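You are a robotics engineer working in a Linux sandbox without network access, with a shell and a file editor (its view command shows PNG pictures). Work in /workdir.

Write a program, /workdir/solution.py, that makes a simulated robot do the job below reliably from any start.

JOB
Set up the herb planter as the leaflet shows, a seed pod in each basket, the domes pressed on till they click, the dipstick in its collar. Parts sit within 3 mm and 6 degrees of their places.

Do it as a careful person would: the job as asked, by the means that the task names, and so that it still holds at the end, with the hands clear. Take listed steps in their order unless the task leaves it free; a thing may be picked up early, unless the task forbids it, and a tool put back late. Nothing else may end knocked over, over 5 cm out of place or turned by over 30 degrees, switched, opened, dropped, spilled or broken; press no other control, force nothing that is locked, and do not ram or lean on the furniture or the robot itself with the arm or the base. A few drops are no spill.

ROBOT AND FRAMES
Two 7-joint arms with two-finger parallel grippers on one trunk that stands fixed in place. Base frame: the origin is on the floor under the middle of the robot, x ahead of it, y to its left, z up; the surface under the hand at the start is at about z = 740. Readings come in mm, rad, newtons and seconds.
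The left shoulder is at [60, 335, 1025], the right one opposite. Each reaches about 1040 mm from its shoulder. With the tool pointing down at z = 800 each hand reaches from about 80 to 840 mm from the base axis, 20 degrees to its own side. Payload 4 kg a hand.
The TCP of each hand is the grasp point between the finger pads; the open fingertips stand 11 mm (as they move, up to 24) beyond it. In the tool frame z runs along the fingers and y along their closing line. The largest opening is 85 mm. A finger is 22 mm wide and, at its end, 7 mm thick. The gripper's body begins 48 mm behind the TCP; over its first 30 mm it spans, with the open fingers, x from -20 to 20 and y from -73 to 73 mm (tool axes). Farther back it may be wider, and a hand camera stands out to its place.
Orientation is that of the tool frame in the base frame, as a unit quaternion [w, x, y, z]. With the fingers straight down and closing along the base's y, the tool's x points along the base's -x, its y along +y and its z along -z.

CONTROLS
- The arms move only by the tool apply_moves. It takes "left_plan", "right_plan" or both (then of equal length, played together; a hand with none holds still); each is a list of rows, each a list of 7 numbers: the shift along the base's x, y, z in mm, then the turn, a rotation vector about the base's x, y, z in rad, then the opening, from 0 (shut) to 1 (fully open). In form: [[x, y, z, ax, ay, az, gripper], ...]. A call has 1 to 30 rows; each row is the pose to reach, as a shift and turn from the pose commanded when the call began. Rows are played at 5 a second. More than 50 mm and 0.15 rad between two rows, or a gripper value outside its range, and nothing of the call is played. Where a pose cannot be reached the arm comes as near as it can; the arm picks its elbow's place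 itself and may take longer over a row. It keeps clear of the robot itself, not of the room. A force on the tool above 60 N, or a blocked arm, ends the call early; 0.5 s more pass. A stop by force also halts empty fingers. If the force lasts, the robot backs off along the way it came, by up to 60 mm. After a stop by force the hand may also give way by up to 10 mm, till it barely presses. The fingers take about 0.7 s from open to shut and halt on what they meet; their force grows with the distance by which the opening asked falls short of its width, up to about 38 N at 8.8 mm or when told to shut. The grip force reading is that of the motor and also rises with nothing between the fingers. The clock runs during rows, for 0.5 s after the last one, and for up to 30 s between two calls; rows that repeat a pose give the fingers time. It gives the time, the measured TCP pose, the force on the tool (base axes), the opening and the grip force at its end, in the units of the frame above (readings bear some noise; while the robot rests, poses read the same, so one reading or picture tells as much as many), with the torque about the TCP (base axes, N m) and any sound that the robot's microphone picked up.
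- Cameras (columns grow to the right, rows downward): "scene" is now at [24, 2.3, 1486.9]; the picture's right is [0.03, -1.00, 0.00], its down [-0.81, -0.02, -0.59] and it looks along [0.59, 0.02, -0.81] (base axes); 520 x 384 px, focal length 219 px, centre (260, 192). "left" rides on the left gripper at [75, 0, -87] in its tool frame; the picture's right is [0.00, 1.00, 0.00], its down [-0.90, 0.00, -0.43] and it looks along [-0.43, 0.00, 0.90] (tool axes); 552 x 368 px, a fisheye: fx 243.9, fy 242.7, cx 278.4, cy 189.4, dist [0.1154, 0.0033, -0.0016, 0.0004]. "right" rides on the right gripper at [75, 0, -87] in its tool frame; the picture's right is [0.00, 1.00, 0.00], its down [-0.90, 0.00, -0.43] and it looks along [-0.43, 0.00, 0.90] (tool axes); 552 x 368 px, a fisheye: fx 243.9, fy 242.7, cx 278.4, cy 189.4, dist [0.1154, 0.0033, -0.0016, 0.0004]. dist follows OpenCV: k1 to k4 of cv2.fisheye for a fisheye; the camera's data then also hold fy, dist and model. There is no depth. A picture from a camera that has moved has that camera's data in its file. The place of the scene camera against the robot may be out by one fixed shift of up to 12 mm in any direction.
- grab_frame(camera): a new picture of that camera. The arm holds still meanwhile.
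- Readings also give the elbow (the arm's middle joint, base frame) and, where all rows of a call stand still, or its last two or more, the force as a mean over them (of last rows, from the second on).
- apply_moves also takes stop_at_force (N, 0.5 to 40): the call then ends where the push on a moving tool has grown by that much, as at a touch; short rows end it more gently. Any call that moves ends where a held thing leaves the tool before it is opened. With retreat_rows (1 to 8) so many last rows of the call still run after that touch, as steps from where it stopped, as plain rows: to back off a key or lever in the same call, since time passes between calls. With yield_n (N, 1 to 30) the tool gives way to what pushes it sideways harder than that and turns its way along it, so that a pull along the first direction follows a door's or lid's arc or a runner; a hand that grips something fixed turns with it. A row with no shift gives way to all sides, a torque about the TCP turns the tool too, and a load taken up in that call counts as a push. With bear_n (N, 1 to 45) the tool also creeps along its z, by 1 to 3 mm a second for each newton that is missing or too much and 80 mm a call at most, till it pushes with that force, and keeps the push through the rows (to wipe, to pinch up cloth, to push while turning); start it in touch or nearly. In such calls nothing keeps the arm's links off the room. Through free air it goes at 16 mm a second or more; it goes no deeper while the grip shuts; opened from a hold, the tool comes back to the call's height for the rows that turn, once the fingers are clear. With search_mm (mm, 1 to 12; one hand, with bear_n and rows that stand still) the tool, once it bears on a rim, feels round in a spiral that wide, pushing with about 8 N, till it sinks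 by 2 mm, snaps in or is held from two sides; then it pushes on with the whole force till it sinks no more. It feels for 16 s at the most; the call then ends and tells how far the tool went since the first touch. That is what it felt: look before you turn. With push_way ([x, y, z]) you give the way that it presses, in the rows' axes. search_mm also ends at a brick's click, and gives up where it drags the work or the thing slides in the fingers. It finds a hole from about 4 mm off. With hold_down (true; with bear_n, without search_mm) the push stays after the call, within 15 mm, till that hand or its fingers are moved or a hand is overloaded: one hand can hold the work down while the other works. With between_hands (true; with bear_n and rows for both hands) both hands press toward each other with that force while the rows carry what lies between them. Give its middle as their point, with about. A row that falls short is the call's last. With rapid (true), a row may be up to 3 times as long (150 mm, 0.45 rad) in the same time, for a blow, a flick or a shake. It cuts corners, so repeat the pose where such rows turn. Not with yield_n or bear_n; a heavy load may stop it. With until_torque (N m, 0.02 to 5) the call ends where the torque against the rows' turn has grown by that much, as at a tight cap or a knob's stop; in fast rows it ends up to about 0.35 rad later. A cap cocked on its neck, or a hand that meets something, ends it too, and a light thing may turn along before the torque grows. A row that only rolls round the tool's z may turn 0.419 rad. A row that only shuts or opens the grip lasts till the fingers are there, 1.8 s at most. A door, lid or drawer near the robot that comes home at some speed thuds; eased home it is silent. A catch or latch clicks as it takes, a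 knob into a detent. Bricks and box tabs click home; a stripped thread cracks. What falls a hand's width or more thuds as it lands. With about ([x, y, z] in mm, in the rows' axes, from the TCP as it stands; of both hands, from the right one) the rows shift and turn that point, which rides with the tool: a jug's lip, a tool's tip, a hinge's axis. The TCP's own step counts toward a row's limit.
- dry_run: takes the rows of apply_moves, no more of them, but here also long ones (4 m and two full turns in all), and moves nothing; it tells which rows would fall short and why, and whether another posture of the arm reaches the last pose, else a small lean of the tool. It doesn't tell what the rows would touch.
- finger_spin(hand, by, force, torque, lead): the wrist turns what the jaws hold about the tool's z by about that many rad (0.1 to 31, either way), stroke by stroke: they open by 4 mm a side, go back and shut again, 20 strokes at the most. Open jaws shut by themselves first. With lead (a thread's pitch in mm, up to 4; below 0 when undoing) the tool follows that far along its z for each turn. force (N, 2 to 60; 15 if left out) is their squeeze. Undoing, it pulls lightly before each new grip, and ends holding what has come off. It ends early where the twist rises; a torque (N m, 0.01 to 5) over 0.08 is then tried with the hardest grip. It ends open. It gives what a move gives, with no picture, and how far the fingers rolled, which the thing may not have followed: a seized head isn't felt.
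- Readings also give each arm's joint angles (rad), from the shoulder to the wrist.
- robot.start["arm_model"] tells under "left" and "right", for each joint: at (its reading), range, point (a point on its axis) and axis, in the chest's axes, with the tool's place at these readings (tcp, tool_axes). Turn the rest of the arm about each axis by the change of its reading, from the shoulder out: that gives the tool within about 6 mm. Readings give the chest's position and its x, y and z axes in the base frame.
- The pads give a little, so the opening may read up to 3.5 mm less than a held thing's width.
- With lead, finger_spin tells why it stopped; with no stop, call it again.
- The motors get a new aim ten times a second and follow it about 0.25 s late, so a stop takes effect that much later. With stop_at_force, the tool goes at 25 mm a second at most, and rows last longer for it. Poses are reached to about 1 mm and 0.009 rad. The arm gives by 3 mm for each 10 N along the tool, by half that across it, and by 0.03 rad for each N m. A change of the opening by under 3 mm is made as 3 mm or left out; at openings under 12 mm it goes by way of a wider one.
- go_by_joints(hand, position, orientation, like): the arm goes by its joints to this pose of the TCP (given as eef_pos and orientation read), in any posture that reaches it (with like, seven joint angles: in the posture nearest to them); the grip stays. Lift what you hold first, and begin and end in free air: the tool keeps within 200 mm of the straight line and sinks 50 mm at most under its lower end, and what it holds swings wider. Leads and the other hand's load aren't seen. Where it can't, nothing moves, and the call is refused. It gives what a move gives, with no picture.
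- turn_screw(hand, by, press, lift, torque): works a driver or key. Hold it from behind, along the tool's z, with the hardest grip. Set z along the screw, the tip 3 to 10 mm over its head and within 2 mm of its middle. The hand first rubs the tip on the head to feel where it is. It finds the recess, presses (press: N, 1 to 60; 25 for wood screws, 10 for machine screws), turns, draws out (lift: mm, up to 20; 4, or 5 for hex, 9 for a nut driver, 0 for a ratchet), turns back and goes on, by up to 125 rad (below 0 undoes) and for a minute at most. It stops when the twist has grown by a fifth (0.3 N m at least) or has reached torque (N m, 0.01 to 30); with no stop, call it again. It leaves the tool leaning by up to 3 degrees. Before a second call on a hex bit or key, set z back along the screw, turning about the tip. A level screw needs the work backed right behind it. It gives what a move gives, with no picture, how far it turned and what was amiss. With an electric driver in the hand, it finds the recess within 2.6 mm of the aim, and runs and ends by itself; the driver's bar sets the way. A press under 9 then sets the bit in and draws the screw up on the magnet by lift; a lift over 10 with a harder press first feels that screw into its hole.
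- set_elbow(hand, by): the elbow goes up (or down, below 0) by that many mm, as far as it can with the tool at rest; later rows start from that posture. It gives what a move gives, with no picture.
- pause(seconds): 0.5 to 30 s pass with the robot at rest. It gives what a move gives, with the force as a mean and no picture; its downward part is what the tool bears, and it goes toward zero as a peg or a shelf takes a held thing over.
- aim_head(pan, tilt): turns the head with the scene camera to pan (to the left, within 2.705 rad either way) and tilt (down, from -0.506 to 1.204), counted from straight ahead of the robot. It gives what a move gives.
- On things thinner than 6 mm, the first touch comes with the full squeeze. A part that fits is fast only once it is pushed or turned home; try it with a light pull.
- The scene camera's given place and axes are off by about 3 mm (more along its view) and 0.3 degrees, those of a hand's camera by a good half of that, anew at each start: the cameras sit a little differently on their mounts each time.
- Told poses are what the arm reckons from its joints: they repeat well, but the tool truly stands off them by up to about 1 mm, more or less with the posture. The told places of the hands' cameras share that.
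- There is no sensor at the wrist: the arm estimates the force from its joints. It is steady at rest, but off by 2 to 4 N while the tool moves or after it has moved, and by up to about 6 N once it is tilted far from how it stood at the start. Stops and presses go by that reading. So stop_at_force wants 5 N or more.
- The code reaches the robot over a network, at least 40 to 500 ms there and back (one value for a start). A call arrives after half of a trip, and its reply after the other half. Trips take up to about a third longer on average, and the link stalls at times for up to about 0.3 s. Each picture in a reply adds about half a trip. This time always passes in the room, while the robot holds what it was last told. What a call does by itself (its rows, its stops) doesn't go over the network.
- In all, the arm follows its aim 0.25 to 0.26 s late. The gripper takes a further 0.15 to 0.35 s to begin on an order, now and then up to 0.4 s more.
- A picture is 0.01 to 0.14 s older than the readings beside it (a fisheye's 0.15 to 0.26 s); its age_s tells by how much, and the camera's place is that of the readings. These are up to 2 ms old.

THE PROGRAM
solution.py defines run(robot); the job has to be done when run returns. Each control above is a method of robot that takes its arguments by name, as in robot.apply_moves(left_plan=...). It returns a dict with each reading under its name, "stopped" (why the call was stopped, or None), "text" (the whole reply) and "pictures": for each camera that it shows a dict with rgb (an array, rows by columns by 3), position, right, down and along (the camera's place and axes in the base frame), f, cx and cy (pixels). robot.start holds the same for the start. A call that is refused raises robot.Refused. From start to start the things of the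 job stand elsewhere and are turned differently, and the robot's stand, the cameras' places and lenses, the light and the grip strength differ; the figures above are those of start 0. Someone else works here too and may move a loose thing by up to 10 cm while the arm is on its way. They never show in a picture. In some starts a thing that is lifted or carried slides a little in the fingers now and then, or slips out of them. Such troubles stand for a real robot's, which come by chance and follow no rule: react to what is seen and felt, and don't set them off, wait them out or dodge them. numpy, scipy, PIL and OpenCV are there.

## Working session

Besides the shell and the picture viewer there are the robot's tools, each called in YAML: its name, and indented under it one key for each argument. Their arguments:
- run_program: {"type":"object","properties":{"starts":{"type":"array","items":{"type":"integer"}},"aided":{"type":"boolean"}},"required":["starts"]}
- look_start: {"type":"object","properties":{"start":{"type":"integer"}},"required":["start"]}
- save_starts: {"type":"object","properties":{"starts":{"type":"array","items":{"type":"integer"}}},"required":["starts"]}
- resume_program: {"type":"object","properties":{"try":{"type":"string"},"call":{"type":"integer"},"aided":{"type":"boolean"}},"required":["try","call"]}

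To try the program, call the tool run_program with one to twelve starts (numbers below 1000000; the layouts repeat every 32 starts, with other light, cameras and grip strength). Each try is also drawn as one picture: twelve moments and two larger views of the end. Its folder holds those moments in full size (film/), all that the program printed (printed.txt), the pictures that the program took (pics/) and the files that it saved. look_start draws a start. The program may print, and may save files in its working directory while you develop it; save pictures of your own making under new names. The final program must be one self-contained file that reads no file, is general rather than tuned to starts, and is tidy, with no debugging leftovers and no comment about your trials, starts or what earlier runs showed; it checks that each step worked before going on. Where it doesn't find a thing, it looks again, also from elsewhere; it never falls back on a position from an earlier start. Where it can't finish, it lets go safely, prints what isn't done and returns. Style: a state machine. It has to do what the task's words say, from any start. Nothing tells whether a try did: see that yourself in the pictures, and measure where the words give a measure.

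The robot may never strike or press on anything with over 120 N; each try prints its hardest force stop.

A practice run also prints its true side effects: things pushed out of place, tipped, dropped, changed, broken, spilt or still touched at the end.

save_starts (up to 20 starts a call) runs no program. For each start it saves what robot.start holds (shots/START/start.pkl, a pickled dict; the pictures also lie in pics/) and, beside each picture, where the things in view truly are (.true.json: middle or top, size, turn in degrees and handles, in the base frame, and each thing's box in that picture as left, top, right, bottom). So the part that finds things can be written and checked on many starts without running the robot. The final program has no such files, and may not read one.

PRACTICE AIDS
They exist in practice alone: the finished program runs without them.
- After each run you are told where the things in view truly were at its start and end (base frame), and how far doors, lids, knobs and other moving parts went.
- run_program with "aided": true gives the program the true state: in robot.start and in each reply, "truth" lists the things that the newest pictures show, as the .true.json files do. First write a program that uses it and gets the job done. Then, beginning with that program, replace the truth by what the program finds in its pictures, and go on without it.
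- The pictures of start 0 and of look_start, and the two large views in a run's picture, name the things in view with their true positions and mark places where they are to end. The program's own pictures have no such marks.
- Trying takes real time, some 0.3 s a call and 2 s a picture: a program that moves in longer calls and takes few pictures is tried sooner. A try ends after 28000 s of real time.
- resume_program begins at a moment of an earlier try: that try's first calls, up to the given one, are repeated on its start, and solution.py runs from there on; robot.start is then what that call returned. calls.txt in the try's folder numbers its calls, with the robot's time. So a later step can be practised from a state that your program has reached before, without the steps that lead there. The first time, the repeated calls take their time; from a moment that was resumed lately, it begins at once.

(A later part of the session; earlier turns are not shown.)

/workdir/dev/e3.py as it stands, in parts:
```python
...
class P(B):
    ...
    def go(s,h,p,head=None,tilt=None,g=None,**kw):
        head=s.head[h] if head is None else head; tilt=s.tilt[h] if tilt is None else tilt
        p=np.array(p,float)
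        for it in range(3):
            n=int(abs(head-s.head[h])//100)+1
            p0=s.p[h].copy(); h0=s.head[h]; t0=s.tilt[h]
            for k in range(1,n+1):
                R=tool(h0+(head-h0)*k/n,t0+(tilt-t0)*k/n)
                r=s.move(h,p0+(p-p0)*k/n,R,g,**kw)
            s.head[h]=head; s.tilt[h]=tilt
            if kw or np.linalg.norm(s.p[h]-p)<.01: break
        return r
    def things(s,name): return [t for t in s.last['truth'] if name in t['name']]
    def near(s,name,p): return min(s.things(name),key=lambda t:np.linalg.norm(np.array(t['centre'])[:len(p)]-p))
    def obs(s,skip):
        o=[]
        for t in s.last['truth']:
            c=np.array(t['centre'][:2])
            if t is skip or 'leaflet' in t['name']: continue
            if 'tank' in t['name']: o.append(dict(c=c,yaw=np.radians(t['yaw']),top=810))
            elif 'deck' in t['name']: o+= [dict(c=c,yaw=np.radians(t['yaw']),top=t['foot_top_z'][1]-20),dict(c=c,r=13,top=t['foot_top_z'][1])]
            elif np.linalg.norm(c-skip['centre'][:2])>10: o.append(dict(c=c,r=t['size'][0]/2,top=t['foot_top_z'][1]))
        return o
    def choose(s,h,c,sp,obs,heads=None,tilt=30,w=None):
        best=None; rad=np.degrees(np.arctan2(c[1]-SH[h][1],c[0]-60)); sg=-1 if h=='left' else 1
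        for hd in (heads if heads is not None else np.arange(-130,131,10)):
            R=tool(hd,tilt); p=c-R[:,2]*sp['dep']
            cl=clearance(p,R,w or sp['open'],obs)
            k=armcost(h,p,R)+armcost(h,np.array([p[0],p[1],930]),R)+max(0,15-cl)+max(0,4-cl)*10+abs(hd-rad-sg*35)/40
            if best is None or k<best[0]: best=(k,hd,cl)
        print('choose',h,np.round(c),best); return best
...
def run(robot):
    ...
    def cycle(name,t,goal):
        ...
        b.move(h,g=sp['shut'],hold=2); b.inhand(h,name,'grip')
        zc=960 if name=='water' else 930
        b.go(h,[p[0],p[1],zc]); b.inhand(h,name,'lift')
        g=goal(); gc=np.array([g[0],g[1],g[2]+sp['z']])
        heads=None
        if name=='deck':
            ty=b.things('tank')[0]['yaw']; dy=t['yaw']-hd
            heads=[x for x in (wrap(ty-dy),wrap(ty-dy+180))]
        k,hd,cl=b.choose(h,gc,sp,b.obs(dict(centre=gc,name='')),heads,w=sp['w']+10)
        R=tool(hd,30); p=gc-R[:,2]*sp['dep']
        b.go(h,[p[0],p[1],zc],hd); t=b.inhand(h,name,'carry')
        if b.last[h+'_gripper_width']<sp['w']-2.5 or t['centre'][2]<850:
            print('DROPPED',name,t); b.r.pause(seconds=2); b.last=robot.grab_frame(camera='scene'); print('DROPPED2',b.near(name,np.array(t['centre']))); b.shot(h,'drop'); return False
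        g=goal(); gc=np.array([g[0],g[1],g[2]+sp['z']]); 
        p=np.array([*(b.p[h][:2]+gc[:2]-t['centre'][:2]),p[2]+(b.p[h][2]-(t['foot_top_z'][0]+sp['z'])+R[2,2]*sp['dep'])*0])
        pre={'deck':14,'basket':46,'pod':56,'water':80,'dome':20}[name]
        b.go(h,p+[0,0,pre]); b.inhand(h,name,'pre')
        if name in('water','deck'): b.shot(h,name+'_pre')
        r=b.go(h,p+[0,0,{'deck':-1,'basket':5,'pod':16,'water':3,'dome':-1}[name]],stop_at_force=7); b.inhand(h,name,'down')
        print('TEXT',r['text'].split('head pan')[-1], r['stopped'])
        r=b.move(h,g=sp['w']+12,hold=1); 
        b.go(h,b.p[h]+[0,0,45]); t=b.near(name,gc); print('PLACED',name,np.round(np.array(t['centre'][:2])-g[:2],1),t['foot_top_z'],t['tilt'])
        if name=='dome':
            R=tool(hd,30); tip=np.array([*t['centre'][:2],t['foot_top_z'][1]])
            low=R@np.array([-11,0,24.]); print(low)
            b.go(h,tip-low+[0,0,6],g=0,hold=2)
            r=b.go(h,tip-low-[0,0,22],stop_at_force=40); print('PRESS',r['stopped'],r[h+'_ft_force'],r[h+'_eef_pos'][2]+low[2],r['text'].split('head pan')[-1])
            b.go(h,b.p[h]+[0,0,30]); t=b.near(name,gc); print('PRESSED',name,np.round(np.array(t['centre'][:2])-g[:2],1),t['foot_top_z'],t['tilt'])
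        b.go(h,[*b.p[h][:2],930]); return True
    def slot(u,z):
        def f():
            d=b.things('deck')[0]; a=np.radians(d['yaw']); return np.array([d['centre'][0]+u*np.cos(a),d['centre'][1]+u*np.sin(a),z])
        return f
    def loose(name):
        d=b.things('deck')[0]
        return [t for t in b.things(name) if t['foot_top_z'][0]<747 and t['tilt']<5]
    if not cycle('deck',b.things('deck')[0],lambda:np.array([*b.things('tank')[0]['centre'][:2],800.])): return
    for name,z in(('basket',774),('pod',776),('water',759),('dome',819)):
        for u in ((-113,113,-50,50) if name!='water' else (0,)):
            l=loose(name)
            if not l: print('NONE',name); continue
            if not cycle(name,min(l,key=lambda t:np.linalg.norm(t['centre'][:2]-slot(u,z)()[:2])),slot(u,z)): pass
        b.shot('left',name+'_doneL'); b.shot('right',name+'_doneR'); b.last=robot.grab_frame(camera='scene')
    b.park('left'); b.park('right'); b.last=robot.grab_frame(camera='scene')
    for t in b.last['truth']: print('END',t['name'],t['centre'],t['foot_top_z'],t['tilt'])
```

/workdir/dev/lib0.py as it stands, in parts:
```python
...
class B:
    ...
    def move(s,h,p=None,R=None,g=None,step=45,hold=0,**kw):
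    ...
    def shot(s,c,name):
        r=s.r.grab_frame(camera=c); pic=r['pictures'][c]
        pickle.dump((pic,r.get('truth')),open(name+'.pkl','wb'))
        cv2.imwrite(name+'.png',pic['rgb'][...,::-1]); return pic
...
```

```bash
cd /workdir/runs/005_start0; grep -E "^(INHAND [a-z]+ (carry|down)|PLACED|PRESS|MOVED|DROP|heard|  rebase)" printed.txt | sed 's/stopped in row.*got/STOP/' | cut -c1-170
```

```text
INHAND deck carry [  8.3   0.8 -25.5] tilt 0 yaw -90 w 26.0 t 32.2 J [-0.3, 0.956, -1.253, 1.569, 0.496, 0.965, 0.958]
INHAND deck down [  8.3  -0.  -25.3] tilt 0 yaw -90 w 26.0 t 35.0 J [-0.269, 1.061, -1.136, 1.658, 0.581, 0.784, 0.963]
PLACED deck [-1.  0.] [801.0, 837.0] 0
INHAND basket carry [  7.5   0.6 -29.4] tilt 0 yaw 68 w 47.1 t 47.3 J [-0.108, 0.824, -0.935, 1.494, 0.478, 0.691, 0.412]
INHAND basket down [  7.8   0.9 -29.2] tilt 0 yaw 68 w 47.1 t 51.4 J [-0.058, 0.93, -0.813, 1.583, 0.552, 0.482, 0.391]
  rebase [ 0.5  1.  -3.4] , tilt: [0.002, 0.899]
PLACED basket [ 0.4 -0.9] [773.0, 828.0] 0
INHAND basket carry [  7.4  -0.3 -30.8] tilt 0 yaw -128 w 48.8 t 67.9 J [-0.478, 0.634, -1.272, 2.084, 0.377, 0.527, 0.649]
INHAND basket down [  7.5   0.1 -30.9] tilt 0 yaw -128 w 48.8 t 71.6 J [-0.272, 0.737, -0.948, 2.197, 0.527, 0.227, 0.616]
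PLACED basket [ 0.6 -0.1] [773.0, 828.0] 0
INHAND basket carry [  6.5   0.3 -30.1] tilt 0 yaw -36 w 46.5 t 86.7 J [-0.122, 0.644, -0.813, 1.731, 0.209, 0.527, 0.581]
INHAND basket down [  7.1   0.4 -30.2] tilt 0 yaw -36 w 46.5 t 90.1 J [-0.04, 0.782, -0.684, 1.827, 0.284, 0.288, 0.572]
PLACED basket [-7.1  0.8] [773.0, 828.0] 0
  rebase [-0.6 -0.9 -2.3] , tilt: [0.002, 0.899]
  rebase [1.94533332 0.42090707 3.00961894] , tilt: [0.002, 0.899]
  rebase [-1.35466668 -0.47909293 -3.59038106] , tilt: [0.002, 0.899]
INHAND basket carry [  7.2  -0.1 -30. ] tilt 0 yaw 16 w 48.8 t 107.6 J [-0.143, 0.644, -0.974, 1.838, 0.208, 0.578, 0.778]
INHAND basket down [  6.9   0.7 -30. ] tilt 0 yaw 16 w 48.8 t 111.5 J [-0.037, 0.78, -0.813, 1.939, 0.302, 0.332, 0.768]
PLACED basket [ 5.1 -2.8] [773.0, 828.0] 0
  rebase [0.17811946 0.07928888 3.54166975] , tilt: [0.002, 0.899]
  rebase [-1.42188054 -0.22071112 -3.45833025] , tilt: [0.002, 0.899]
INHAND pod carry [  5.9   0.2 -32.2] tilt 0 yaw 63 w 28.1 t 127.6 J [-0.126, 0.73, -0.775, 1.555, 0.202, 0.641, 0.67]
INHAND pod down [  6.3   0.8 -32.3] tilt 0 yaw 63 w 28.1 t 131.6 J [-0.096, 0.838, -0.714, 1.625, 0.251, 0.473, 0.688]
PLACED pod [0.4 0.1] [777.0, 841.0] 0
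INHAND pod carry [  5.8   0.5 -32.5] tilt 0 yaw -46 w 28.1 t 148.6 J [-0.485, 0.656, -1.292, 2.082, 0.419, 0.541, 0.614]
INHAND pod down [  6.1   0.5 -32.2] tilt 0 yaw -46 w 28.1 t 151.7 J [-0.318, 0.73, -1.033, 2.175, 0.543, 0.3, 0.578]
PLACED pod [ 0.6 -0.1] [777.0, 841.0] 0
INHAND pod carry [  6.7  -0.4 -31.9] tilt 1 yaw -169 w 28.1 t 170.3 J [-0.093, 0.628, -0.77, 1.735, 0.161, 0.518, 0.613]
INHAND pod down [  7.3   0.3 -31.8] tilt 1 yaw -169 w 28.1 t 173.4 J [-0.038, 0.742, -0.682, 1.82, 0.216, 0.325, 0.614]
PLACED pod [ 1.9 -0.2] [777.0, 841.0] 0
INHAND pod carry [  5.5   0.3 -32.9] tilt 0 yaw -36 w 28.3 t 193.9 J [-0.384, 0.684, -1.206, 1.974, 0.543, 0.529, 0.375]
INHAND pod down [  5.6   0.2 -33.5] tilt 1 yaw -36 w 28.3 t 197.0 J [-0.241, 0.747, -0.965, 2.063, 0.661, 0.297, 0.323]
PLACED pod [1.1 0.2] [777.0, 841.0] 0
INHAND water carry [  7.6  -0.7 -53.2] tilt 1 yaw -108 w 22.1 t 213.7 J [-0.129, 0.569, -0.86, 1.749, 0.089, 0.623, 0.763]
INHAND water down [  7.5  -0.2 -53.1] tilt 1 yaw -108 w 22.1 t 218.9 J [-0.051, 0.719, -0.744, 1.874, 0.169, 0.354, 0.768]
PLACED water [-1.  0.] [762.0, 853.0] 0
INHAND dome carry [  7.1   1.  -11.8] tilt 0 yaw -180 w 41.6 t 232.5 J [-0.159, 0.946, -0.944, 1.232, 0.248, 1.072, 1.18]
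INHAND dome down [  7.1   0.3 -11.6] tilt 0 yaw -180 w 42.8 t 235.1 J [-0.15, 1.049, -0.892, 1.309, 0.291, 0.911, 1.211]
PLACED dome [0.4 0.1] [819.0, 856.0] 0
PRESS None [-5.7, -6.3, 33.7] 855.1153903091734 , tilt: [0.002, 0.899]
  rebase [ -1.3  -1.  -22.1] , tilt: [0.002, 0.899]
PRESSED dome [ 0.4 -0.9] [819.0, 856.0] 0
INHAND dome carry [  7.3   0.5 -11. ] tilt 0 yaw 171 w 43.2 t 256.0 J [-0.096, 0.784, -1.084, 1.705, 0.225, 0.86, 1.182]
INHAND dome down [  7.3   0.7 -10.8] tilt 1 yaw 171 w 44.4 t 259.2 J [-0.047, 0.902, -0.976, 1.791, 0.309, 0.672, 1.196]
PLACED dome [ 0.6 -1.1] [819.0, 856.0] 0
PRESS STOP [1.1, -3.0, 5.1] 855.1153903091734 , tilt: [0.002, 0.899]
heard: snap
PRESSED dome [-0.4 -0.1] [818.0, 855.0] 0
INHAND dome carry [  6.5   0.5 -12.8] tilt 0 yaw 95 w 43.2 t 284.3 J [1.016, 0.508, 0.272, 1.745, 0.447, 0.572, -1.138]
INHAND dome down [  6.2  -0.2 -12.2] tilt 0 yaw 95 w 44.9 t 286.9 J [1.07, 0.656, 0.351, 1.829, 0.489, 0.358, -1.257]
PLACED dome [-0.1 -1.2] [819.0, 856.0] 0
  rebase [-0.62627944  0.5        -2.38460969] , tilt: [0.002, 0.899]
PRESS None [-7.6, 6.6, 35.1] 854.4153903091735 , tilt: [0.002, 0.899]
heard: snap
  rebase [ -0.9  -0.3 -20.6] , tilt: [0.002, 0.899]
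PRESSED dome [-0.1 -0.2] [818.0, 855.0] 0
INHAND dome carry [  7.4  -0.3 -13.5] tilt 0 yaw -118 w 42.8 t 309.6 J [1.272, 0.361, 0.384, 2.011, 0.567, 0.539, -1.382]
INHAND dome down [  6.7  -0.1 -12.9] tilt 0 yaw -118 w 44.9 t 312.1 J [1.337, 0.552, 0.497, 2.107, 0.653, 0.269, -1.55]
PLACED dome [0.1 0.2] [819.0, 856.0] 0
PRESS STOP [-0.6, 0.8, 3.9] 855.0153903091734 , tilt: [0.002, 0.899]
heard: snap
PRESSED dome [ 0.1 -0.8] [818.0, 855.0] 0
```

View /workdir/runs/005_start0/film.png

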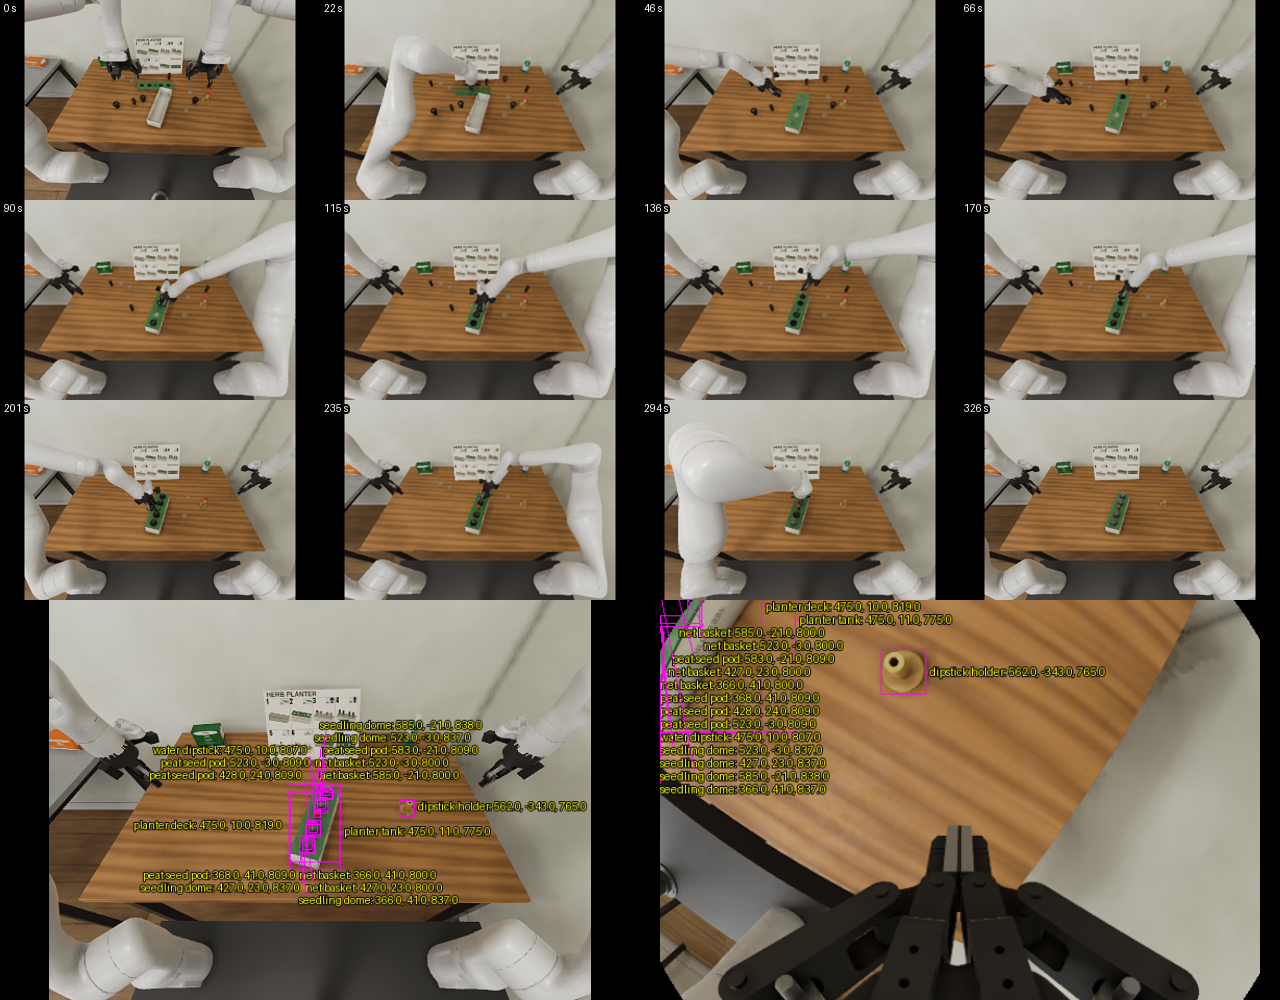

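```bash
cd /workdir/runs/005_start0; grep -v extra printed.txt | sed 's/stopped in row.*got/STOP/' | awk '/INHAND basket carry.*86.7/{f=1} f{print; n++} n>14{exit}' | cut -c1-170; grep choose printed.txt | cut -c1-150 | sed 's/np.float64//g;s/np.int64//g'; python3 -c "
import cv2,numpy as np
ims=[cv2.imread(f'{s}.png') for s in 'deck_pre water_pre basket_doneR pod_doneL pod_doneR dome_doneL'.split()]
cv2.imwrite('/workdir/pics/m.png',np.vstack([np.hstack(ims[i*3:i*3+3]) for i in range(2)]))
"
```

```text
INHAND basket carry [  6.5   0.3 -30.1] tilt 0 yaw -36 w 46.5 t 86.7 J [-0.122, 0.644, -0.813, 1.731, 0.209, 0.527, 0.581]
move right [521.6  -9.6 877. ] -> [522.2, -9.3, 876.9] F [-0.2, 0.0, 1.4] w 46.5 18.7 t 87.8 None []
INHAND basket pre [  6.5   0.5 -29.9] tilt 0 yaw -36 w 46.5 t 87.8 J [-0.077, 0.723, -0.742, 1.792, 0.255, 0.387, 0.576]
move right [521.6  -9.6 836. ] -> [521.9, -8.8, 839.2] F [-1.4, -1.8, 7.0] w 46.5 18.1 t 90.1 None []
INHAND basket down [  7.1   0.4 -30.2] tilt 0 yaw -36 w 46.5 t 90.1 J [-0.04, 0.782, -0.684, 1.827, 0.284, 0.288, 0.572]
TEXT , tilt: [0.002, 0.899] None
move right [521.9  -8.8 839.2] -> [522.1, -9.1, 839.3] F [0.6, -1.3, 1.2] w 58.9 0.1 t 91.9 None []
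move right [521.9  -8.8 884.2] -> [521.4, -9.4, 881.9] F [-1.1, 0.0, -0.2] w 58.9 0.0 t 92.8 None []
PLACED basket [-7.1  0.8] [773.0, 828.0] 0
  rebase [-0.6 -0.9 -2.3] , tilt: [0.002, 0.899]
move right [521.9  -8.8 930. ] -> [521.3, -9.7, 927.7] F [0.0, 0.1, 1.3] w 58.9 0.0 t 93.8 None []
move right [521.9  -8.8 930. ] -> [522.9, -8.7, 929.6] F [0.1, -0.8, 0.9] w 58.9 0.1 t 94.7 None []
choose right [ 843. -232.  784.] (np.float64(0.16072493060469295), np.int64(40), 40)
move right [ 837.3 -236.8  930. ] -> [837.5, -235.9, 929.2] F [-0.4, 0.5, 1.9] w 66.0 0.1 t 97.2 None []
move right [ 837.3 -236.8  842. ] -> [838.4, -236.9, 841.3] F [-1.6, 0.7, 1.3] w 66.0 0.1 t 98.2 None []
choose left [702.  62. 768.] ((1.9228771014015824), 1.0, (19.686250255408666))
choose left [477.  11. 828.] ((8.093535003836658), -106.0, (7.735304104123202))
choose left [545. 147. 784.] ((0.1769998986132908), (-60), (26.75681999447516))
choose left [585. -20. 818.] ((142.10225352856173), (-70), (-7.916332862218155))
choose left [481. 336. 784.] ((0.378402355805137), (-50), 40)
choose left [367.  42. 818.] ((142.3643159803096), (-90), (-7.9163328622180416))
choose right [ 538. -252.  784.] ((0.6287342351605727), (70), (15.286220129936062))
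choose right [524.  -3. 818.] ((142.09462392500222), (70), (-7.916332862218155))
choose right [ 843. -232.  784.] ((0.16072493060469295), (40), 40)
choose right [421.  27. 818.] ((142.32798682904672), (90), (-7.9163328622180416))
choose right [796. -59. 793.] ((0.1389011304895867), (50), 40)
choose right [584. -20. 829.] ((71.80037168254044), (70), (-1.518257404774431))
choose left [514. 213. 793.] ((0.2489667631704835), (-60), 40)
choose left [366.  42. 829.] ((71.98315467646601), (-90), (-1.518257404774431))
choose right [ 709. -399.  793.] ((0.015797855247490666), (30), 40)
choose right [523.  -3. 829.] ((71.71725693246262), (70), (-1.518257404774431))
choose left [782. 442. 793.] ((0.08574612567187394), (-30), (33.35350254262668))
choose left [427.  25. 829.] ((71.82052999366614), (-80), (-1.518257404774431))
choose right [ 562. -343.  830.] ((0.14782507167038564), (40), 40)
choose right [475.  11. 844.] ((16.77685521273602), (80), (3.486606007271844))
choose right [ 458. -178.  759.] ((0.33680339984255137), (70), 40)
choose right [584. -20. 838.] ((6.23990317487777), (100), (9.609637055143935))
choose right [ 628. -229.  759.] ((0.1107268993144384), (50), (39.981390242677875))
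choose right [366.  42. 838.] ((6.242584667077422), (120), (9.609637055143935))
choose left [737. 269. 759.] ((0.014202707885191401), (-40), (27.16034136472962))
choose left [523.  -3. 838.] ((7.168085985575125), (0), (9.609637055143935))
choose left [788. 357. 759.] ((0.08172652313626996), (-30), 40)
choose left [427.  24. 838.] ((7.272937867304525), (0), (9.609637055143935))
```

View /workdir/pics/m.png

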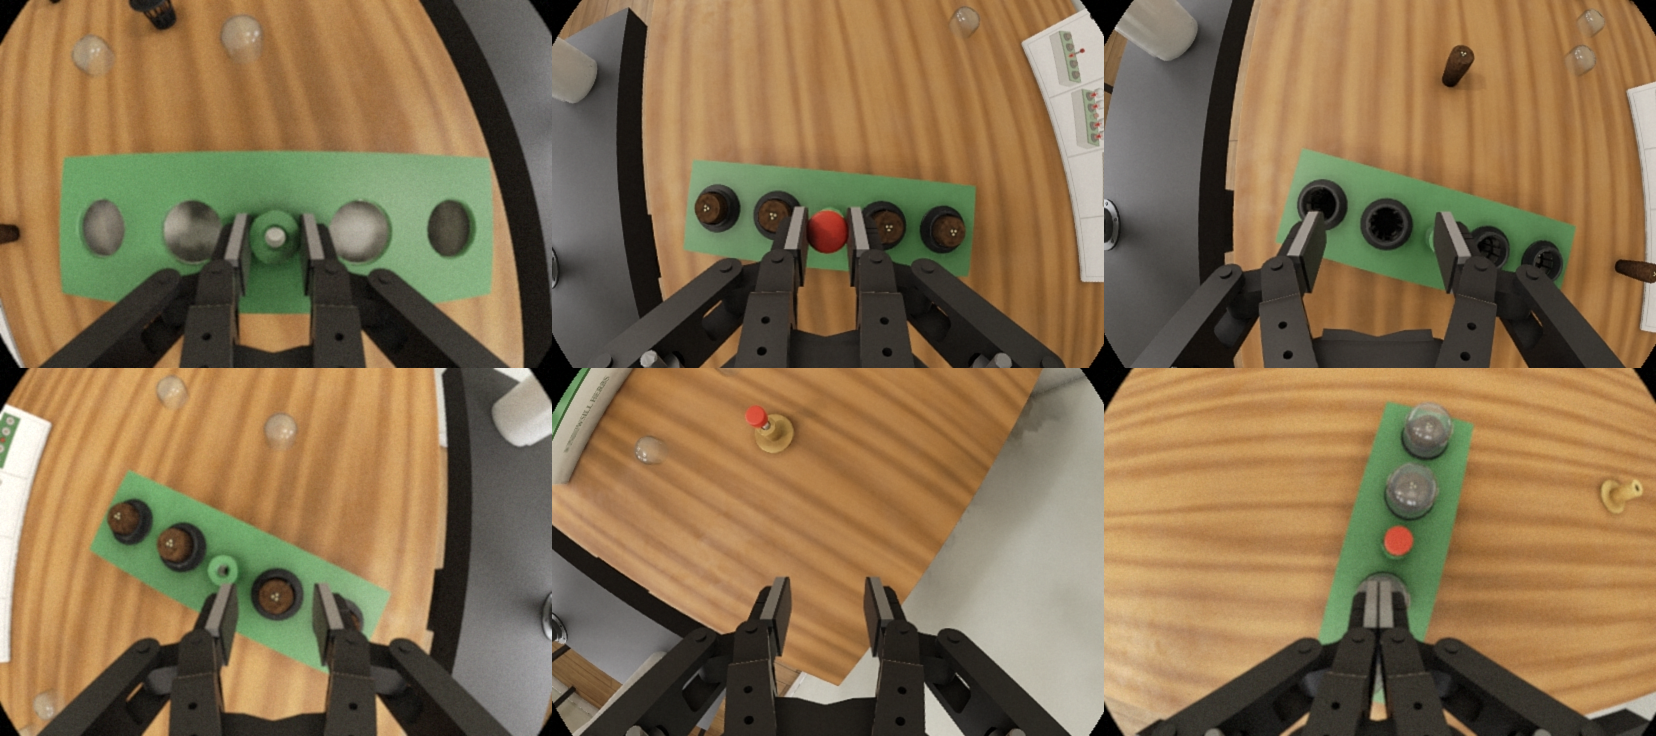

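```bash
cd /workdir && python3 - <<'E'
s=open('dev/e3.py').read()
s=s.replace("k,hd,cl=b.choose(h,gc,sp,b.obs(dict(centre=gc,name='')),heads,w=sp['w']+10)","k,hd,cl=b.choose(h,gc+[0,0,{'basket':14,'pod':16}.get(name,0)],sp,b.obs(dict(centre=gc,name='')),heads,w=sp['w']+12)")
a=s.index("        if name=='dome':\n"); e=s.index("        b.go(h,[*b.p[h][:2],930]); return True")
s=s[:a]+'''        if name=='dome':
            tip=np.array([*t['centre'][:2],t['foot_top_z'][1]])
            b.go(h,tip+[0,0,45],tilt=0,g=0,hold=2); b.go(h,tip+[0,0,26])
            for f in (15,25,35,45):
                r=b.move(h,hold=7,bear_n=f); print('PRESS',f,r['stopped'],r[h+'_ft_force'],r[h+'_eef_pos'],r.get('heard'),r['text'].split('head pan')[-1][22:])
                if r.get('heard'): break
            b.go(h,b.p[h]+[0,0,30]); t=b.near(name,gc); print('PRESSED',name,np.round(np.array(t['centre'][:2])-g[:2],1),t['foot_top_z'],t['tilt'])
'''+s[e:]
s=s.replace("        b.shot('left',name+'_doneL'); b.shot('right',name+'_doneR'); b.last=robot.grab_frame(camera='scene')\n","")
s=s.replace("        if name in('water','deck'): b.shot(h,name+'_pre')\n","")
s=s.replace("('basket',774),('pod',776),('water',759),('dome',819)","('basket',773),('pod',777),('water',762),('dome',819)").replace(",800.]))",",801.]))")
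s=s.replace("b.shot(h,'drop'); return False","b.shot(h,'drop%d'%b.last['clock']); b.last=robot.grab_frame(camera='scene'); return False")
s=s.replace("        return r\n    def things","""        for t in s.last['truth']:
            if t['tilt']>20: continue
            old=[o for o in s.known.get('all',[]) if o['name']==t['name']]
            if old and min(np.linalg.norm(np.array(o['centre'])-t['centre']) for o in old)>3 and min(np.linalg.norm(np.array(t['centre'][:2])-s.p[k][:2]) for k in s.p)>20: print('SHIFT',t['name'],t['centre'],t['yaw'],'tcp',np.round(p),'t',s.last['clock'])
        s.known['all']=s.last['truth']
        return r
    def things""")
open('dev/e3.py','w').write(s)
E
cat dev/lib0.py dev/e3.py > solution.py
```

```text
(no output)
```

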